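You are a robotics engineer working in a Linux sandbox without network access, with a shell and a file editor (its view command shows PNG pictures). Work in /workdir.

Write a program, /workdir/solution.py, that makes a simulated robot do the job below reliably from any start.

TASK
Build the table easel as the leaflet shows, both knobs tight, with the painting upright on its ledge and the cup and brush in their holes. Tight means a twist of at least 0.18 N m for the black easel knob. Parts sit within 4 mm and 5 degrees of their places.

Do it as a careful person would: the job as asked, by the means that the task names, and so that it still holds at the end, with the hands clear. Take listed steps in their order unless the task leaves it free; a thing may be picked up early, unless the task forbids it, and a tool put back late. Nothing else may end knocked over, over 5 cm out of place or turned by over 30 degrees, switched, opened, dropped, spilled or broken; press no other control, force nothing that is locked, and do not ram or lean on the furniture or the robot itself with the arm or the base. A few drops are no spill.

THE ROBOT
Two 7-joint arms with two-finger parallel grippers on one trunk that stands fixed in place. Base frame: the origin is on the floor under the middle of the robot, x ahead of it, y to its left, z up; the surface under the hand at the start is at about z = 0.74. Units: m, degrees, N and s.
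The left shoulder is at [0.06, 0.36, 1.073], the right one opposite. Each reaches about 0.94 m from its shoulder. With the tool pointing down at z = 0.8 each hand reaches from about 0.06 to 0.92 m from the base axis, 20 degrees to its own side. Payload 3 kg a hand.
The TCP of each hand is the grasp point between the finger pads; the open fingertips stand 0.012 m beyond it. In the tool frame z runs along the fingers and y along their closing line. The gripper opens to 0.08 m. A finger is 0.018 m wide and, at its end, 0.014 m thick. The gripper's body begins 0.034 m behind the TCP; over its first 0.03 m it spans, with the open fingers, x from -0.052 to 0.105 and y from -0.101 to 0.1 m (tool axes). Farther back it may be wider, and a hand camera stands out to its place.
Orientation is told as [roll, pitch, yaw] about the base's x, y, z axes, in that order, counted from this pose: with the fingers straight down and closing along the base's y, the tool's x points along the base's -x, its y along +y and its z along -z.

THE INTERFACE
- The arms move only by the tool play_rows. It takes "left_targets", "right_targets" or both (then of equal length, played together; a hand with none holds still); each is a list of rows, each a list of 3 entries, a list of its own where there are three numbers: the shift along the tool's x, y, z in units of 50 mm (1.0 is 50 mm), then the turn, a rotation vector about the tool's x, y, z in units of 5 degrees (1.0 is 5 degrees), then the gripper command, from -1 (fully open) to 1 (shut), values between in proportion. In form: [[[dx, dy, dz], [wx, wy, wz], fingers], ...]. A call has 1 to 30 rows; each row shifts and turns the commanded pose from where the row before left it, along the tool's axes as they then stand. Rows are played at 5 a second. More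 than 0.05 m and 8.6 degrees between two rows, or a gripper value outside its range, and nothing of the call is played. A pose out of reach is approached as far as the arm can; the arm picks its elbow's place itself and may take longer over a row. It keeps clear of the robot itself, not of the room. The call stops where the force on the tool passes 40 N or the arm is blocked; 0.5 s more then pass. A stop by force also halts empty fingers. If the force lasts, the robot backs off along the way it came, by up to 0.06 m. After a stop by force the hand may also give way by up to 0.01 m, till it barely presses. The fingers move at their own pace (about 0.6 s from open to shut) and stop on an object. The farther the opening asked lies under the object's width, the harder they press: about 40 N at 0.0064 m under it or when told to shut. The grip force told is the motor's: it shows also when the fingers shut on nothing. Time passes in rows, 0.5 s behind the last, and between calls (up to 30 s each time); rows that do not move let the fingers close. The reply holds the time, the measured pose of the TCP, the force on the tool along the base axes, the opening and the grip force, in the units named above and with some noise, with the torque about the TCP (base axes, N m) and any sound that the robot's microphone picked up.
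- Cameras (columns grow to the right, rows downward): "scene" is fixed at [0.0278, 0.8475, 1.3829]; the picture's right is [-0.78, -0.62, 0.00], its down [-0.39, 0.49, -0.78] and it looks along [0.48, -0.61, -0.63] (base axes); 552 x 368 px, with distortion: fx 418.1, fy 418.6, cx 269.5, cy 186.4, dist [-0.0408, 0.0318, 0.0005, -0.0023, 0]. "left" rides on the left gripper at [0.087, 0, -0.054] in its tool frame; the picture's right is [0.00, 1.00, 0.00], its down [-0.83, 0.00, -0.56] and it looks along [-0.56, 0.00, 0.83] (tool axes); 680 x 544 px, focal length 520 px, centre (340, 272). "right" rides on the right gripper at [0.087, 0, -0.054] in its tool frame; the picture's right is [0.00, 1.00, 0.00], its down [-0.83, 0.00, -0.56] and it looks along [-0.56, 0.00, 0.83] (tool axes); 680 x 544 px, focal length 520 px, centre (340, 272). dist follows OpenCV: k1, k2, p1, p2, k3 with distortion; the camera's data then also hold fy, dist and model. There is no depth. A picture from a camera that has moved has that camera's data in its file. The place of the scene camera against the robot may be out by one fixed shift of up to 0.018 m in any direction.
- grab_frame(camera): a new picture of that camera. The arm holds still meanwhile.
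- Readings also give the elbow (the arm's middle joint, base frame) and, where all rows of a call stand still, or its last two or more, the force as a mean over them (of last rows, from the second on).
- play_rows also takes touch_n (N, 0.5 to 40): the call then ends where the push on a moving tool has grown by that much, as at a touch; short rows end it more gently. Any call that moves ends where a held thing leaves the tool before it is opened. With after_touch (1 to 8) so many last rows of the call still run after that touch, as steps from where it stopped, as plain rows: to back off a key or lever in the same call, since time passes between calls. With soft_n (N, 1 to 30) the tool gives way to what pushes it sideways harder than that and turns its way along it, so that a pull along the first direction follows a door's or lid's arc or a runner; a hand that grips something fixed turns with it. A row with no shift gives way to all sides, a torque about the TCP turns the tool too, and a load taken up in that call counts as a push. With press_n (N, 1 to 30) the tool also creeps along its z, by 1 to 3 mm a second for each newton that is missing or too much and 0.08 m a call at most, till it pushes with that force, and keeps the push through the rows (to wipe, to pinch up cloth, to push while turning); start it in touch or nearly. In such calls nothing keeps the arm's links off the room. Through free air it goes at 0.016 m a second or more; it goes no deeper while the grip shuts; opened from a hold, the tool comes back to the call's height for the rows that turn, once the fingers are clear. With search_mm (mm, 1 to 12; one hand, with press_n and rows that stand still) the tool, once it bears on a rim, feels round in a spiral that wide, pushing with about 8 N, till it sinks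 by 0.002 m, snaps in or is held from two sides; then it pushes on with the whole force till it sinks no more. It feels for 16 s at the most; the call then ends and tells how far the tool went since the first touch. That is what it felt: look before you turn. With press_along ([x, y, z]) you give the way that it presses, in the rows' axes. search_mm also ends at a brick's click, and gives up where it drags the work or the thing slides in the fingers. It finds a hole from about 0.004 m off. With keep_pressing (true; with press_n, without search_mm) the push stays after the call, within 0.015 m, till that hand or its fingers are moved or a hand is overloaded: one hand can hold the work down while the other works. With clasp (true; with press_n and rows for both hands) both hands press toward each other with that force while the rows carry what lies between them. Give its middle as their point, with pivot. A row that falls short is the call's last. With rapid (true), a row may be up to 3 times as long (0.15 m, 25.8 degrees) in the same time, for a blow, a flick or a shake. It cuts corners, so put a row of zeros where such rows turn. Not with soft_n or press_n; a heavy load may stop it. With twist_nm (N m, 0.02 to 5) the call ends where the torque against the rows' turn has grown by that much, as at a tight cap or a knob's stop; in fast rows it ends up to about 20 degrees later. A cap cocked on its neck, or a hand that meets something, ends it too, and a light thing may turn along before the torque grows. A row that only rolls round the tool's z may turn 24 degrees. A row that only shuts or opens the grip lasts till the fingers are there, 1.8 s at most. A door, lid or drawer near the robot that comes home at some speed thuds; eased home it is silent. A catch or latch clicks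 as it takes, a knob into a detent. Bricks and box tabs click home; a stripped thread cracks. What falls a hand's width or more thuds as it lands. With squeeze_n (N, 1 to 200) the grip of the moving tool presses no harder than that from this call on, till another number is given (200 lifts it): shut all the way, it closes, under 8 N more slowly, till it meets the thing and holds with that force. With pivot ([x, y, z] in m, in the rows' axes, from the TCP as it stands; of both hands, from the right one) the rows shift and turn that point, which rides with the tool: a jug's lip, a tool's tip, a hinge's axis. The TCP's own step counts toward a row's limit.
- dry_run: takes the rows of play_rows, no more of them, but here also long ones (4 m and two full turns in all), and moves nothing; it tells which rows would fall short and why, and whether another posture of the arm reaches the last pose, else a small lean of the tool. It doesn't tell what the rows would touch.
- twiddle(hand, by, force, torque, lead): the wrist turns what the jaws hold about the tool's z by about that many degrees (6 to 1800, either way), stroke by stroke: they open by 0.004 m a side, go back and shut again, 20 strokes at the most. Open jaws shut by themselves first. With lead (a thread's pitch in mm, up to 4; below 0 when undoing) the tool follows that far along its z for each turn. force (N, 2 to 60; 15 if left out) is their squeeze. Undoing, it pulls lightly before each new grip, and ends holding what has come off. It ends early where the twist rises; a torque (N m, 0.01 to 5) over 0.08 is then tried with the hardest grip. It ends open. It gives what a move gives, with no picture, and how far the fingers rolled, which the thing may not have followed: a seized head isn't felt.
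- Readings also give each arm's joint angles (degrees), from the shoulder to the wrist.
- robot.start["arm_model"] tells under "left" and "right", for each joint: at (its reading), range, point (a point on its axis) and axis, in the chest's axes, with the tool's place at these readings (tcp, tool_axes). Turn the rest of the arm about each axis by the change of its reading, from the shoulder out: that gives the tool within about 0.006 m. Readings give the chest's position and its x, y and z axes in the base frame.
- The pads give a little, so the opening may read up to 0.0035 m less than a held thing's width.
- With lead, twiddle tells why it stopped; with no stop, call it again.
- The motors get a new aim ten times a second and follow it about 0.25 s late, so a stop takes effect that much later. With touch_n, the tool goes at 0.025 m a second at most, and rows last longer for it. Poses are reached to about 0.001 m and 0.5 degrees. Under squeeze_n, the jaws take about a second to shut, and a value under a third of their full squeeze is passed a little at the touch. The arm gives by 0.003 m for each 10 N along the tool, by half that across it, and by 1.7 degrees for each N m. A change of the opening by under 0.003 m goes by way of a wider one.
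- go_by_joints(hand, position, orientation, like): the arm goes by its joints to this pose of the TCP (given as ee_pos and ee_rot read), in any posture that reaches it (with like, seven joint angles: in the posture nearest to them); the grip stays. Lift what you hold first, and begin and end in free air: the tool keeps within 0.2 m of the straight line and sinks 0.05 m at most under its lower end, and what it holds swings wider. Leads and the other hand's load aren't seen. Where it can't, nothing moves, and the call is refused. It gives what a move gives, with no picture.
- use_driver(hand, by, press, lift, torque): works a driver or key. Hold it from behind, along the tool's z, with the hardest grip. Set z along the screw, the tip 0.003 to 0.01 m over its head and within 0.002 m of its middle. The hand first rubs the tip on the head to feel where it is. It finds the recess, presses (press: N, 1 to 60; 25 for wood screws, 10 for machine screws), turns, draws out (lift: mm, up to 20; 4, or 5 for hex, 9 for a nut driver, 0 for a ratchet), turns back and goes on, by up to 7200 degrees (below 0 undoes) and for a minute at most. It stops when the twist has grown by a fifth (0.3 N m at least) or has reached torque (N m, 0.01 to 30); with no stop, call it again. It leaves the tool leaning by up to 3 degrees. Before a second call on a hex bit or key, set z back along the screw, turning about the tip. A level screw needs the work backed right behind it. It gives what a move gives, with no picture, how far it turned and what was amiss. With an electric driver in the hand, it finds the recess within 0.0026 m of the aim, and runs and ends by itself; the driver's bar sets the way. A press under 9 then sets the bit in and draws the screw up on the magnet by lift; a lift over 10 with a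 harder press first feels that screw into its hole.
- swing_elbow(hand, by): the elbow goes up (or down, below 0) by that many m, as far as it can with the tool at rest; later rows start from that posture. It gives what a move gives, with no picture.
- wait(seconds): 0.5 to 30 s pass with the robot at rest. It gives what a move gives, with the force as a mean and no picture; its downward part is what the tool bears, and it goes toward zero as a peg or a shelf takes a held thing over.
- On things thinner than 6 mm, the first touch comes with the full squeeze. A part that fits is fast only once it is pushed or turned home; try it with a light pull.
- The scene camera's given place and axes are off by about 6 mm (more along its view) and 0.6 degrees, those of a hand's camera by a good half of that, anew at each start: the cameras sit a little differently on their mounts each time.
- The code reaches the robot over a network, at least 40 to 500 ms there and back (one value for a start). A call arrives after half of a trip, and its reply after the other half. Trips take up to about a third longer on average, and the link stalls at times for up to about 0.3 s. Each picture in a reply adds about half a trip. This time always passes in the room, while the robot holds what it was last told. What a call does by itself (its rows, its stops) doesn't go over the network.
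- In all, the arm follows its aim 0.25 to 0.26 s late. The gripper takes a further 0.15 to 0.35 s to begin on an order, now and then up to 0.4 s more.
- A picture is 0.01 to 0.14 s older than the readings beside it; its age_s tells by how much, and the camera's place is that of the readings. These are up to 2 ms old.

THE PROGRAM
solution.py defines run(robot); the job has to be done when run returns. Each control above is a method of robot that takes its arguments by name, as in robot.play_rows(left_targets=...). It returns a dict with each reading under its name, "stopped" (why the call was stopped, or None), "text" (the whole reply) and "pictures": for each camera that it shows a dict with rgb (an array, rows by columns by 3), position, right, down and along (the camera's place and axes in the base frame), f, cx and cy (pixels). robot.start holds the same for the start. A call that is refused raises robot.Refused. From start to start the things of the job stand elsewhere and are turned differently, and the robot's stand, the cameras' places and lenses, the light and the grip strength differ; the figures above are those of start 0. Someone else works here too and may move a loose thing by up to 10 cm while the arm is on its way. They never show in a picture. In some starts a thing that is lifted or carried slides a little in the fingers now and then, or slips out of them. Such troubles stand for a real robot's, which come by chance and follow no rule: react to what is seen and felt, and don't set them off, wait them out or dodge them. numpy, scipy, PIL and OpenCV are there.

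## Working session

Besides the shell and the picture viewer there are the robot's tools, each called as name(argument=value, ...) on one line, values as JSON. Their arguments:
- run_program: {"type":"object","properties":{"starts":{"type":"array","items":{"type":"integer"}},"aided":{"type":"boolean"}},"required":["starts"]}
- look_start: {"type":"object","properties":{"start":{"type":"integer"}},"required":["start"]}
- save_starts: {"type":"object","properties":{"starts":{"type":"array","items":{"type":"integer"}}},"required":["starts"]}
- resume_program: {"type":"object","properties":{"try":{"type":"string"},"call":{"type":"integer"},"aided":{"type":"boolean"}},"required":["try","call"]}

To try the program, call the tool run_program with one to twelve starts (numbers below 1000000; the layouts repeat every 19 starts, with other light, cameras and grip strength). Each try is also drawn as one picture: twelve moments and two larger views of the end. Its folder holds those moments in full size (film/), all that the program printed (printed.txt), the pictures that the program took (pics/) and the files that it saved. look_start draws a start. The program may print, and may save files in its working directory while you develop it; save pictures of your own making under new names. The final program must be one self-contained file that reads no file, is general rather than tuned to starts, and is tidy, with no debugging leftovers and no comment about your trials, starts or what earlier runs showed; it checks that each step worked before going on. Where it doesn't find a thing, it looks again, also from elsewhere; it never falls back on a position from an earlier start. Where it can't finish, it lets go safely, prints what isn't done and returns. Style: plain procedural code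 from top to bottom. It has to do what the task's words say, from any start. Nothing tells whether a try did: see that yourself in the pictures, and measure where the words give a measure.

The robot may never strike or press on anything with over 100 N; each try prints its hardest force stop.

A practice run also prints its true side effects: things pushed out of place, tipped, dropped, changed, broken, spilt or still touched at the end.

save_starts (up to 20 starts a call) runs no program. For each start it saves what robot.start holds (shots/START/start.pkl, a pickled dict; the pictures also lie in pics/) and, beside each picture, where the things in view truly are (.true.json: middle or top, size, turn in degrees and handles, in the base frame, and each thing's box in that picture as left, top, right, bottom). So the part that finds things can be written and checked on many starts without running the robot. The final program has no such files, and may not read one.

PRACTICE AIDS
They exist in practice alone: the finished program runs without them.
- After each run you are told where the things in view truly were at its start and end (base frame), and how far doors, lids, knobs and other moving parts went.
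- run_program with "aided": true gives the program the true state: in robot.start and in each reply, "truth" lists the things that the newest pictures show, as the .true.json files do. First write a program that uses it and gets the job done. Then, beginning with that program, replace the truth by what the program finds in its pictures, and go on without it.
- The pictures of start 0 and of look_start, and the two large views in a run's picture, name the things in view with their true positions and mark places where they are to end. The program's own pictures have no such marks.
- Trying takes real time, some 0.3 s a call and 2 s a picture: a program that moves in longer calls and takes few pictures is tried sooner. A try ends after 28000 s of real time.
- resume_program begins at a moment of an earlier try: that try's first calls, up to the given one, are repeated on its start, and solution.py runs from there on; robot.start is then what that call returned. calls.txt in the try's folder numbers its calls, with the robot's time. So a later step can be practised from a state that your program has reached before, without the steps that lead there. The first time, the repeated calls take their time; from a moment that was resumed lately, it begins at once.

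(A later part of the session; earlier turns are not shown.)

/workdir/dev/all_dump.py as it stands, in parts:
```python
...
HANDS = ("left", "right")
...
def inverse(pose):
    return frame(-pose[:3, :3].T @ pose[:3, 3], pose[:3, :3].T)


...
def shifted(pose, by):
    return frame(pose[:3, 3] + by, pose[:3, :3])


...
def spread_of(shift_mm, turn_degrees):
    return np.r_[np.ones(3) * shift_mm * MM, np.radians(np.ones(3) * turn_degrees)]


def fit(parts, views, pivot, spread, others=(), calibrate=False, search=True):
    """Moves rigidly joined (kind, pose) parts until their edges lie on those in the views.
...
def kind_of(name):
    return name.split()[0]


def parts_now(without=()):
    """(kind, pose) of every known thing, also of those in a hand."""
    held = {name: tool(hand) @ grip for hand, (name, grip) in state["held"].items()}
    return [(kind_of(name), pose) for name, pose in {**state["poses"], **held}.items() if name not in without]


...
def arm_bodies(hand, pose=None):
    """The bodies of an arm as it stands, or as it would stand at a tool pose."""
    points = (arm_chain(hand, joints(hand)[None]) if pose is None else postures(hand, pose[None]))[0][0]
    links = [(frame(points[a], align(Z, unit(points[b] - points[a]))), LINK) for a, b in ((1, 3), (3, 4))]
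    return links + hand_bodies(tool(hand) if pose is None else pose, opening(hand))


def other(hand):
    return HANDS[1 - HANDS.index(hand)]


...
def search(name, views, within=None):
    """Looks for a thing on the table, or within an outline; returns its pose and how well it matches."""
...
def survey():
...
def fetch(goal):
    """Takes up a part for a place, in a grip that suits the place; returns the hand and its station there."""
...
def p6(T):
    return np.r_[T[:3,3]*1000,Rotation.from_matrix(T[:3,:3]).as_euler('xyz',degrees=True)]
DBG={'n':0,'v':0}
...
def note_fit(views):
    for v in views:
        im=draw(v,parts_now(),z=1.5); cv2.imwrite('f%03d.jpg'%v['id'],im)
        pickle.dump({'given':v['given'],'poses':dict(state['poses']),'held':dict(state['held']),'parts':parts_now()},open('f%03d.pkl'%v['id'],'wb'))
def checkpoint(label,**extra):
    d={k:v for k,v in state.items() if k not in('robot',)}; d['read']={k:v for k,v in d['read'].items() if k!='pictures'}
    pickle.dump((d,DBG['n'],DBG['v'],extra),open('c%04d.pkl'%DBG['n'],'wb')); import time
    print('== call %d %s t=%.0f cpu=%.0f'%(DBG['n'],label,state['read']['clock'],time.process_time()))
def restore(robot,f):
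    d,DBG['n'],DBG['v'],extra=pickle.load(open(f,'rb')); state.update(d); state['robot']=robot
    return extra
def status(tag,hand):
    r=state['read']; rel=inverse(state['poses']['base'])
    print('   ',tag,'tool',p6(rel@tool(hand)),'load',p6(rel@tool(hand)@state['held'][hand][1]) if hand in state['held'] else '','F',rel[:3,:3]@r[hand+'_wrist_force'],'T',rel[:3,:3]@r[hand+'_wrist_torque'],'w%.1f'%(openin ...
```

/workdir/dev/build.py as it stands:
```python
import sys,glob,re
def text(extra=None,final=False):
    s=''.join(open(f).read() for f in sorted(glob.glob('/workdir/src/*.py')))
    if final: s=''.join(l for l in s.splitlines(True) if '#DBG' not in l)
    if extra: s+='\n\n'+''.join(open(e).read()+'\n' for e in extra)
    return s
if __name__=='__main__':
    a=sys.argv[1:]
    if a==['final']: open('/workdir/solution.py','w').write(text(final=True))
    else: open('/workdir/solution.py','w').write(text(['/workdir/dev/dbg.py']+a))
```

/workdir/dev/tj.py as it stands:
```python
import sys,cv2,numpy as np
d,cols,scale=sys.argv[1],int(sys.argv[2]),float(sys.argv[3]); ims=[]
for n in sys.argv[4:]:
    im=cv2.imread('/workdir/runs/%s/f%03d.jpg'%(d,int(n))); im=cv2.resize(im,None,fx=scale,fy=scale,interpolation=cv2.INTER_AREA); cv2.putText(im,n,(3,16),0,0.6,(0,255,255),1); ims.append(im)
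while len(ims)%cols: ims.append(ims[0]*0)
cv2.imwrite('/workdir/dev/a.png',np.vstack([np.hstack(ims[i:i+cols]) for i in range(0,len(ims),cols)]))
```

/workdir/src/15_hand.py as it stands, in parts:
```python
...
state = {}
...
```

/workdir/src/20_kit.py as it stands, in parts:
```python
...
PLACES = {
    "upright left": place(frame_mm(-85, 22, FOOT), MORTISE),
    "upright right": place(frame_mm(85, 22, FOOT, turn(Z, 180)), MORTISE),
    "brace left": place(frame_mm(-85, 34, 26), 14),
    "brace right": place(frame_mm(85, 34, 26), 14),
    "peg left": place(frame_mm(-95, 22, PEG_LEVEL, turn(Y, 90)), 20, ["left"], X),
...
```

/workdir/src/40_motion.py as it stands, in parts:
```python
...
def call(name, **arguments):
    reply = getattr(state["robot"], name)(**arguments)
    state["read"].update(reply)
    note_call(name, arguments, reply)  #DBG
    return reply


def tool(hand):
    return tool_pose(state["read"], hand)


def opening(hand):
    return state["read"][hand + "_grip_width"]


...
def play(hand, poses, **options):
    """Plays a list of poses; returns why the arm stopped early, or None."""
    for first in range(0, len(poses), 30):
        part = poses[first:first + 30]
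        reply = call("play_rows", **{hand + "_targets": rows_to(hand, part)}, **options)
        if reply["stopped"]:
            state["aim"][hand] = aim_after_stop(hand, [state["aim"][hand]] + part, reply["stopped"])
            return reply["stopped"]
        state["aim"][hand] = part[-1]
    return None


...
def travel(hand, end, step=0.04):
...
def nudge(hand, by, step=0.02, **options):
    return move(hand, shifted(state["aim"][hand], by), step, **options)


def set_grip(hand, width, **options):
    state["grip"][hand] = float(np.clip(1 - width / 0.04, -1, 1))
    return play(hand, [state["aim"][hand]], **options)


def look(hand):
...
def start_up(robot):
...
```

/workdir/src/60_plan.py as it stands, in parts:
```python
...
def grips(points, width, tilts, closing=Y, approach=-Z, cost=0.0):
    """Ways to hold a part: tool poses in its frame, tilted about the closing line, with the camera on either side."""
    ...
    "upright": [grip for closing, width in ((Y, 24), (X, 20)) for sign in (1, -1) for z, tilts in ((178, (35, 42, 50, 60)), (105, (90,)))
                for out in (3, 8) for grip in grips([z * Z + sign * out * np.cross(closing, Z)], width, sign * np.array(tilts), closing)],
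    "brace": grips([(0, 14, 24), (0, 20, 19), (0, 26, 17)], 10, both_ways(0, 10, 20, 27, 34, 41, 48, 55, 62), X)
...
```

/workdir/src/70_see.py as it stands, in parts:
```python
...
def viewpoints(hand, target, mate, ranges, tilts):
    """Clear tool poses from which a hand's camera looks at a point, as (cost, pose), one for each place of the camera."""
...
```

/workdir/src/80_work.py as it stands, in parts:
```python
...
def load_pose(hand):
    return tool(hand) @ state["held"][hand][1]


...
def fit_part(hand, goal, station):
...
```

View /workdir/runs/015_start2/film.png

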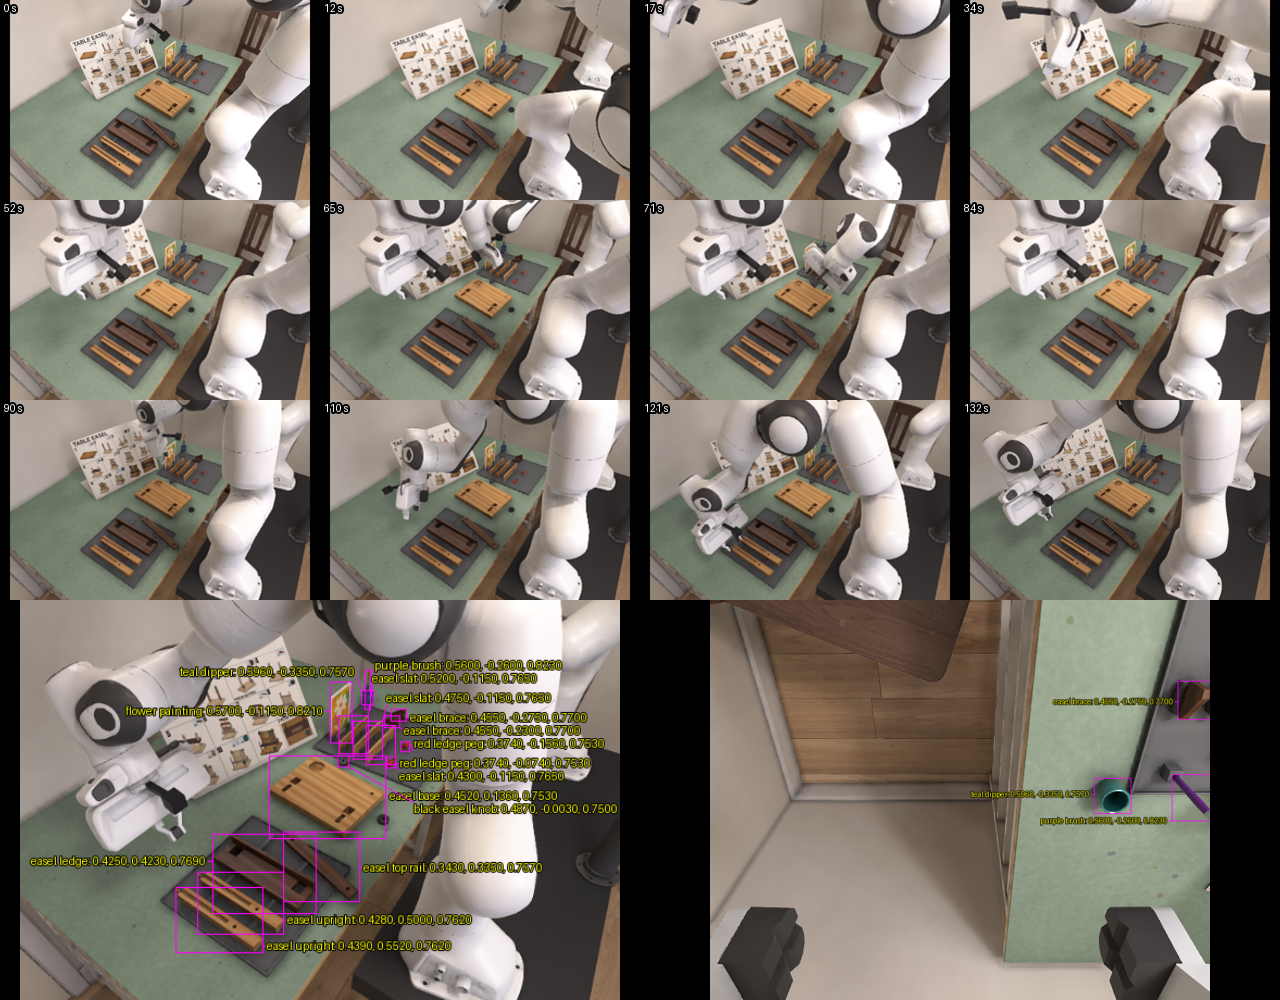

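```bash
cd /workdir && cat > dev/x_a.py <<'E'
def run(robot):
    restore(robot,'/workdir/runs/015_start2/c0040.pkl'); state['read'].update(robot.start); hand='left'
    state['aim']={h:tool(h) for h in HANDS}; state['grip'][hand]=1.0
    pose=state['poses'].pop('upright 2'); state['held'][hand]='upright 2',inverse(shifted(tool(hand),-0.04*Z))@pose
    def m(tag):
        v=look(hand); g=state['held'][hand][1]
        mv,q,u=fit([('upright',tool(hand)@g)],[v],tool(hand),spread_of([2,.5,2],[1,8,1]),parts_now(['upright 2']))
        state['held'][hand]='upright 2',inverse(tool(hand))@mv@tool(hand)@g
        print(tag,'%.2f'%q,p6(inverse(tool(hand))@mv@tool(hand)),opening(hand)); note_fit([v])
    m('lifted')
    for k in range(3): call('wait',seconds=3); m('wait'); status('',hand)
    for k in range(3): print(nudge(hand,Z*0.04,0.01)); m('up')
E
python3 dev/build.py dev/x_a.py
```

```text
(no output)
```

resume_program(try="015_start2", call=51)

```text
start 2: the program ran to its end; ended at 149 s after 13 calls; force stops 0; side effects: none; picture: runs/016_start2/film.png
truly, at the start (base frame, m): easel base middle [0.452, 0.136, 0.753], turned -5.0 degrees; easel upright middle [0.428, 0.552, 0.762], turned 9.0 degrees; easel brace middle [0.455, -0.23, 0.77], turned -90.0 degrees; red ledge peg middle [0.374, -0.074, 0.753], turned 0.0 degrees; easel upright middle [0.428, 0.5, 0.762], turned 9.0 degrees; easel brace middle [0.455, -0.275, 0.77], turned -90.0 degrees; red ledge peg middle [0.374, -0.156, 0.753], turned -180.0 degrees; easel ledge middle [0.425, 0.423, 0.769], turned -180.0 degrees; easel slat middle [0.43, -0.115, 0.765], turned -90.0 degrees; easel slat middle [0.475, -0.115, 0.765], turned -90.0 degrees; easel slat middle [0.52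, -0.115, 0.765], turned -90.0 degrees; easel top rail middle [0.343, 0.335, 0.757], turned 167.0 degrees; flower painting middle [0.57, -0.115, 0.821], turned -90.0 degrees; teal dipper middle [0.596, -0.335, 0.757], turned -106.0 degrees; purple brush middle [0.56, -0.26, 0.823], turned -90.0 degrees; black easel knob middle [0.487, -0.003, 0.75], turned 11.0 degrees
truly, at the end (base frame, m): easel base middle [0.452, 0.136, 0.753], turned -5.0 degrees; easel upright middle [0.437, 0.553, 0.762], turned 105.0 degrees; easel brace middle [0.455, -0.23, 0.77], turned -90.0 degrees; red ledge peg middle [0.374, -0.074, 0.753], turned 0.0 degrees; easel upright middle [0.428, 0.5, 0.762], turned 9.0 degrees; easel brace middle [0.455, -0.275, 0.77], turned -90.0 degrees; red ledge peg middle [0.374, -0.156, 0.753], turned -180.0 degrees; easel ledge middle [0.425, 0.423, 0.769], turned -180.0 degrees; easel slat middle [0.43, -0.115, 0.765], turned -90.0 degrees; easel slat middle [0.475, -0.115, 0.765], turned -90.0 degrees; easel slat middle [0.52, -0.115, 0.765], turned -90.0 degrees; easel top rail middle [0.343, 0.335, 0.757], turned 167.0 degrees; flower painting middle [0.57, -0.115, 0.821], turned -90.0 degrees; teal dipper middle [0.596, -0.335, 0.757], turned -106.0 degrees; purple brush middle [0.56, -0.26, 0.823], turned -90.0 degrees; black easel knob middle [0.487, -0.003, 0.75], turned 11.0 degrees
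lifted 0.94 [ 0.14 -0.92 -0.41 -2.04  0.53 -1.39] 0.0237
wait 0.95 [-0.01  0.11  0.03 -0.36  0.03 -0.07] 0.0237
     tool [   8.06  418.57   69.33 -179.34  -29.97 -175.07] load [-169.73  401.71   62.63  -92.19  -86.65  -82.37] F [-0.21  0.08 -0.5 ] T [-0.02 -0.04  0.03] w23.7  []
wait 0.96 [ 0.    0.01 -0.01 -0.05 -0.02 -0.03] 0.0237
     tool [   7.96  418.56   69.33 -179.34  -29.97 -175.07] load [-169.83  401.72   62.58  -91.85  -86.59  -82.71] F [ 0.92 -0.22 -0.2 ] T [ 0.   -0.05 -0.  ] w23.7  []
wait 0.96 [ 0.06  0.02 -0.1  -0.43 -0.06 -0.25] 0.0237
     tool [   7.96  418.56   69.33 -179.34  -29.97 -175.07] load [-169.83  401.81   62.52  -90.76  -86.1   -83.8 ] F [ 0.18 -0.79 -1.  ] T [ 0.01 -0.04  0.  ] w23.7  []
stopped in row 5 (left hand): the held thing left the tool; the commanded pose is now the measured one
up 0.28 [ 0.44 -1.19 -2.41  0.21 18.66 -0.28] 0.0
None
up 0.56 [ -1.33  -0.69   2.17   3.08 -22.25   1.53] 0.0
None
up 0.45 [ 2.72  0.99 -6.95  1.62 13.2   1.48] 0.0
```

```bash
cd /workdir && python3 dev/tj.py 016_start2 3 0.5 17 20 23
```

```text
(no output)
```

View /workdir/dev/a.png

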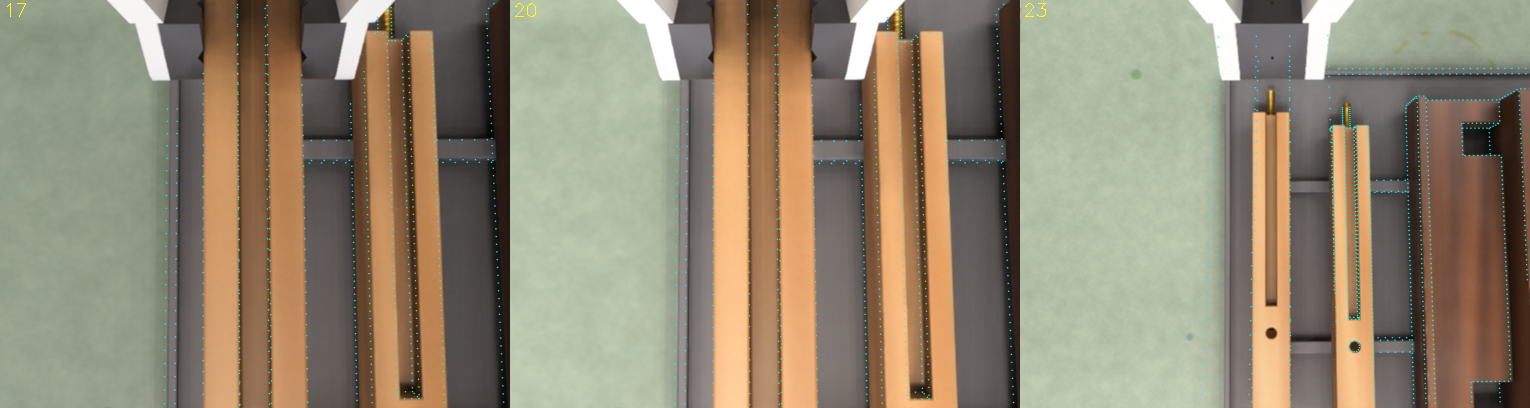

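```bash
cd /workdir
python3 - <<'E'
def sub(f,a,b,n=1):
    s=open(f).read(); assert a in s,(f,a); open(f,'w').write(s.replace(a,b) if n==0 else s.replace(a,b,n))
sub('src/60_plan.py','''for out in (3, 8) for grip in grips([z * Z + sign * out * np.cross(closing, Z)], width, sign * np.array(tilts), closing)],''',
'''for out in (0, 4, 8) for grip in grips([z * Z + sign * out * np.cross(closing, Z)], width, sign * np.array(tilts), closing, cost=out / 16)],''')
sub('src/40_motion.py','''            return reply["stopped"]
''','''            if "left the tool" in reply["stopped"] and hand in state["held"]:
                raise RuntimeError("the " + kind_of(state["held"][hand][0]) + " slipped out of the fingers")
            return reply["stopped"]
''')
E
cat > dev/x_a.py <<'E'
def steps(goals):
    for goal in goals:
        for attempt in range(3):
            try:
                hand,station=fetch(goal); fit_part(hand,goal,station); checkpoint('done '+goal); break
            except RuntimeError as e:
                print('TROUBLE',e,DBG['n'])
                if 'slipped' not in str(e): return
                hand=list(state['held'])[0]; near=load_pose(hand)[:3,3]*(1,1,0)+Z*0.75; name,_=state['held'].pop(hand)
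                set_grip(hand,0.08); nudge(hand,Z*0.1); vs=[]
                for c,spot in sorted(viewpoints(hand,near,arm_bodies(other(hand)),(0.5,),(20,)),key=lambda s:s[0])[:9:3]:
                    travel(hand,spot); vs.append(look(hand))
                state['poses'][name],val=search(name,vs); print('refound',val,p6(state['poses'][name]))
                if val<0.4: return
def run(robot):
    start_up(robot)
    survey(); checkpoint('survey')
    steps(list(PLACES)[:6])
E
python3 dev/build.py dev/x_a.py
```

```text
(no output)
```

run_program(starts=[5,8])

```text
start 5: the program ran to its end; ended at 161 s after 54 calls; force stops 0; side effects: easel post0 is still touched; picture: runs/017_start5/film.png
truly, at the start (base frame, m): easel base middle [0.533, 0.145, 0.753], turned 25.0 degrees; easel upright middle [0.535, 0.558, 0.762], turned 12.0 degrees; easel brace middle [0.555, -0.23, 0.77], turned -90.0 degrees; red ledge peg middle [0.474, -0.074, 0.753], turned 0.0 degrees; easel upright middle [0.539, 0.506, 0.762], turned 12.0 degrees; easel brace middle [0.555, -0.275, 0.77], turned -90.0 degrees; red ledge peg middle [0.474, -0.156, 0.753], turned -180.0 degrees; easel ledge middle [0.542, 0.428, 0.769], turned -175.0 degrees; easel slat middle [0.53, -0.115, 0.765], turned -90.0 degrees; easel slat middle [0.575, -0.115, 0.765], turned -90.0 degrees; easel slat middle [0.62, -0.115, 0.765], turned -90.0 degrees; easel top rail middle [0.6, 0.347, 0.758], turned 3.0 degrees; flower painting middle [0.67, -0.115, 0.821], turned -90.0 degrees; teal dipper middle [0.736, -0.142, 0.757], turned -88.0 degrees; purple brush middle [0.66, -0.26, 0.823], turned -90.0 degrees; black easel knob middle [0.65, -0.401, 0.747], turned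 -24.0 degrees
truly, at the end (base frame, m): easel base middle [0.533, 0.145, 0.753], turned 25.0 degrees; easel upright middle [0.448, 0.131, 0.884], turned 25.0 degrees; easel brace middle [0.555, -0.23, 0.77], turned -90.0 degrees; red ledge peg middle [0.474, -0.074, 0.753], turned 0.0 degrees; easel upright middle [0.539, 0.506, 0.762], turned -1.0 degrees; easel brace middle [0.555, -0.275, 0.77], turned -90.0 degrees; red ledge peg middle [0.474, -0.156, 0.753], turned -180.0 degrees; easel ledge middle [0.542, 0.428, 0.769], turned -175.0 degrees; easel slat middle [0.53, -0.115, 0.765], turned -90.0 degrees; easel slat middle [0.575, -0.115, 0.765], turned -90.0 degrees; easel slat middle [0.62, -0.115, 0.765], turned -90.0 degrees; easel top rail middle [0.6, 0.347, 0.758], turned 3.0 degrees; flower painting middle [0.67, -0.115, 0.821], turned -90.0 degrees; purple brush middle [0.66, -0.26, 0.823], turned -90.0 degrees; black easel knob middle [0.483, -0.37, 0.747], turned -17.0 degrees; small parts board middle [0.535, -0.16, 0.754], turned -90.0 degrees
    mounts [ 0.21 -0.31  8.78  0.15  0.23  0.07] [-2.28 -1.04 -2.81 -0.15 -0.11 -0.02] [532.96 145.03 737.72   0.     0.02  24.58]
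    mounts [-0.77 -2.7   8.42 -0.04  0.33  0.05] [-1.92 -4.19 -3.4  -0.4  -0.11 -0.08] [533.17 144.83 737.73   0.07   0.07  24.67]
== call 39 survey t=111 cpu=18
    view 17 53 doubt 0.56
    view 18 52 doubt 0.19
    look_at upright 1 0.93 [-0.05 -0.65  0.28  0.07  0.3   0.06]
  plan 2.7 upright 1 left [  8.   0. 178. 180.  60.   0.]  drop 0
    pick upright 1 False width 23.8 [ 0.33 -0.22  0.12  0.06  0.04  0.07]
    view 19 31 doubt 1.07
TROUBLE the right hand did not arrive: out of reach 54

start 8: the program ran to its end; ended at 198 s after 89 calls; force stops 0; side effects: easel post1 is still touched; picture: runs/017_start8/film.png
truly, at the start (base frame, m): easel base middle [0.489, 0.207, 0.753], turned 5.0 degrees; easel upright middle [0.526, 0.648, 0.762], turned 5.0 degrees; easel brace middle [0.555, -0.13, 0.77], turned -90.0 degrees; red ledge peg middle [0.474, 0.026, 0.753], turned 0.0 degrees; easel upright middle [0.524, 0.596, 0.762], turned 5.0 degrees; easel brace middle [0.555, -0.175, 0.77], turned -90.0 degrees; red ledge peg middle [0.474, -0.056, 0.753], turned -180.0 degrees; easel ledge middle [0.447, 0.512, 0.769], turned 168.0 degrees; easel slat middle [0.53, -0.015, 0.765], turned -90.0 degrees; easel slat middle [0.575, -0.015, 0.765], turned -90.0 degrees; easel slat middle [0.62, -0.015, 0.765], turned -90.0 degrees; easel top rail middle [0.512, 0.428, 0.758], turned -3.0 degrees; flower painting middle [0.67, -0.015, 0.821], turned -90.0 degrees; teal dipper middle [0.537, -0.261, 0.757], turned 37.0 degrees; purple brush middle [0.66, -0.16, 0.823], turned -90.0 degrees; black easel knob middle [0.418, -0.216, 0.75], turned -127.0 degrees
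truly, at the end (base frame, m): easel base middle [0.489, 0.207, 0.753], turned 5.0 degrees; easel upright middle [0.526, 0.648, 0.762], turned 33.0 degrees; easel brace middle [0.555, -0.13, 0.77], turned -90.0 degrees; red ledge peg middle [0.474, 0.026, 0.753], turned 0.0 degrees; easel upright middle [0.404, 0.22, 0.878], turned 5.0 degrees; red ledge peg middle [0.474, -0.056, 0.753], turned -180.0 degrees; easel ledge middle [0.447, 0.512, 0.769], turned 168.0 degrees; easel slat middle [0.53, -0.015, 0.765], turned -90.0 degrees; easel slat middle [0.575, -0.015, 0.765], turned -90.0 degrees; easel slat middle [0.62, -0.015, 0.765], turned -90.0 degrees; easel top rail middle [0.512, 0.428, 0.758], turned -3.0 degrees; flower painting middle [0.67, -0.015, 0.821], turned -90.0 degrees; purple brush middle [0.66, -0.16, 0.823], turned -90.0 degrees; black easel knob middle [0.676, 0.186, 0.747], turned -23.0 degrees; small parts board middle [0.535, -0.06, 0.754], turned -90.0 degrees; long parts board middle [0.517, 0.536, 0.746], turned -93.0 degrees
    mounts [ 0.41  0.41 -0.33  0.12 -0.13  0.05] [ 0.3  -1.63  4.86  0.11  0.05 -0.09] [488.41 205.47 739.95   0.01   0.03   5.25]
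    leaflet 0.48 [761.6  238.13 741.9   -0.18  -0.04 -90.75]
    mounts [ 0.71 -0.78 -0.52  0.04 -0.22  0.02] [-0.82 -0.47  5.01  0.21  0.08 -0.02] [488.47 206.03 739.95  -0.21   0.09   5.22]
== call 40 survey t=109 cpu=17
    view 17 54 doubt 0.60
    view 18 53 doubt 0.20
    look_at upright 2 1.00 [ 1.11 -0.07 -1.76 -0.81 -0.22 -0.04]
  plan 2.2 upright 2 left [  4.   0. 178. 180.  50.   0.]  drop 0
    pick upright 2 False width 24.0 [-0.6   1.01 -0.8  -0.12 -0.06  0.09]
    view 19 21 doubt 0.91
    view 20 20 doubt 0.43
    view 21 19 doubt 0.28
    anchor 19 0.84 0.83 [-1.09 -0.24 -0.03] [ 0.65 -0.58 -1.    0.03  0.01 -0.03]
    anchor 20 0.84 0.92 [-1.09 -0.24 -0.03] [ 1.24  0.52 -0.08 -0.06  0.04  0.07]
    anchor 21 0.84 0.98 [-1.09 -0.24 -0.03] [ 0.28  0.   -0.32  0.14  0.13  0.03]
    load upright 2 0.98 [-1.31  0.56 -0.01 -0.48 -0.34 -0.45] [0.12 0.09 0.09 0.17 0.05 0.15]
== call 57 brought upright left t=160 cpu=20
    hop [0. 0.] tool [-79.03  23.65 203.21 179.84  50.01  -0.83] load [-85.14  22.55  26.08  -0.05   0.29  -0.13] F [-1.01 -0.11  0.4 ] T [-0.05  0.04  0.05] w24.0 by as much as was asked; the c []
    hop [0. 0.] tool [-79.37  23.28 203.91 179.73  49.21  -0.44] load [-82.99  21.9   26.71  -0.13  -0.51   0.34] F [ 0.14 -0.72  0.2 ] T [ 0.04 -0.   -0.04] w24.0 by as much as was asked; the c []
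    hop [0.8 0. ] tool [-78.73  21.41 204.   179.84  49.51  -0.63] load [-83.29  20.27  26.82  -0.06  -0.21   0.07] F [ 0.54  0.36 -1.1 ] T [-0.01 -0.02  0.01] w24.0 by as much as was asked; the c []
    hop [-0.8  0. ] tool [ -80.71   22.9   204.01 -179.86   50.21   -0.43] load [-87.42  22.38  26.89   0.14   0.49   0.04] F [-0.31 -0.07 -0.  ] T [-0.   -0.02  0.02] w24.0 by as much as was asked; the c []
    hop [0.  0.8] tool [ -80.11   23.95  204.11 -179.46   49.81   -0.13] load [-85.58  24.22  26.95   0.39   0.08   0.04] F [ 0.15 -0.51 -0.3 ] T [-0.01  0.02  0.02] w24.0 by as much as was asked; the c []
    hop [ 0.  -0.8] tool [-79.38  22.07 204.01 179.84  49.51  -0.63] load [-83.93  20.93  26.82  -0.06  -0.21   0.07] F [ 0.65 -0.56 -0.7 ] T [0.   0.01 0.01] w24.0 by as much as was asked; the c []
TROUBLE the upright does not go in 89
```

```bash
cd /workdir; cat runs/017_start5/printed.txt | grep -v -E "anchor|view" | cut -c1-170 | head -70
```

```text
    mounts [ 0.21 -0.31  8.78  0.15  0.23  0.07] [-2.28 -1.04 -2.81 -0.15 -0.11 -0.02] [532.96 145.03 737.72   0.     0.02  24.58]
    mounts [-0.77 -2.7   8.42 -0.04  0.33  0.05] [-1.92 -4.19 -3.4  -0.4  -0.11 -0.08] [533.17 144.83 737.73   0.07   0.07  24.67]
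== call 39 survey t=111 cpu=18
    look_at upright 1 0.93 [-0.05 -0.65  0.28  0.07  0.3   0.06]
  plan 2.7 upright 1 left [  8.   0. 178. 180.  60.   0.]  drop 0
    pick upright 1 False width 23.8 [ 0.33 -0.22  0.12  0.06  0.04  0.07]
TROUBLE the right hand did not arrive: out of reach 54
```

```bash
cd /workdir && ls && wc -l src/*.py dev/*.py
```

```text
dev
pics
runs
shots
solution.py
src
start0
   164 src/10_geometry.py
    72 src/15_hand.py
    70 src/20_kit.py
   183 src/30_fit.py
    65 src/32_colour.py
    91 src/35_room.py
   171 src/40_motion.py
   125 src/50_find.py
   180 src/60_plan.py
   127 src/70_see.py
   111 src/80_work.py
    67 src/90_run.py
  1445 dev/all_dump.py
    10 dev/build.py
    76 dev/dbg.py
    25 dev/dims.py
     4 dev/env.py
    38 dev/lib0.py
    19 dev/mont.py
    15 dev/t_cal.py
    49 dev/t_cal2.py
    28 dev/t_col.py
    16 dev/t_d2.py
    20 dev/t_d3.py
    29 dev/t_dim.py
    19 dev/t_find.py
    11 dev/t_ik.py
    14 dev/t_lay.py
    11 dev/t_map.py
    25 dev/t_plan.py
    11 dev/t_q.py
     9 dev/t_s.py
     4 dev/t_v.py
    13 dev/t_x.py
    13 dev/tab.py
    13 dev/tile.py
     6 dev/tj.py
     8 dev/tv.py
    18 dev/x_a.py
     8 dev/x_survey.py
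  3383 total
```

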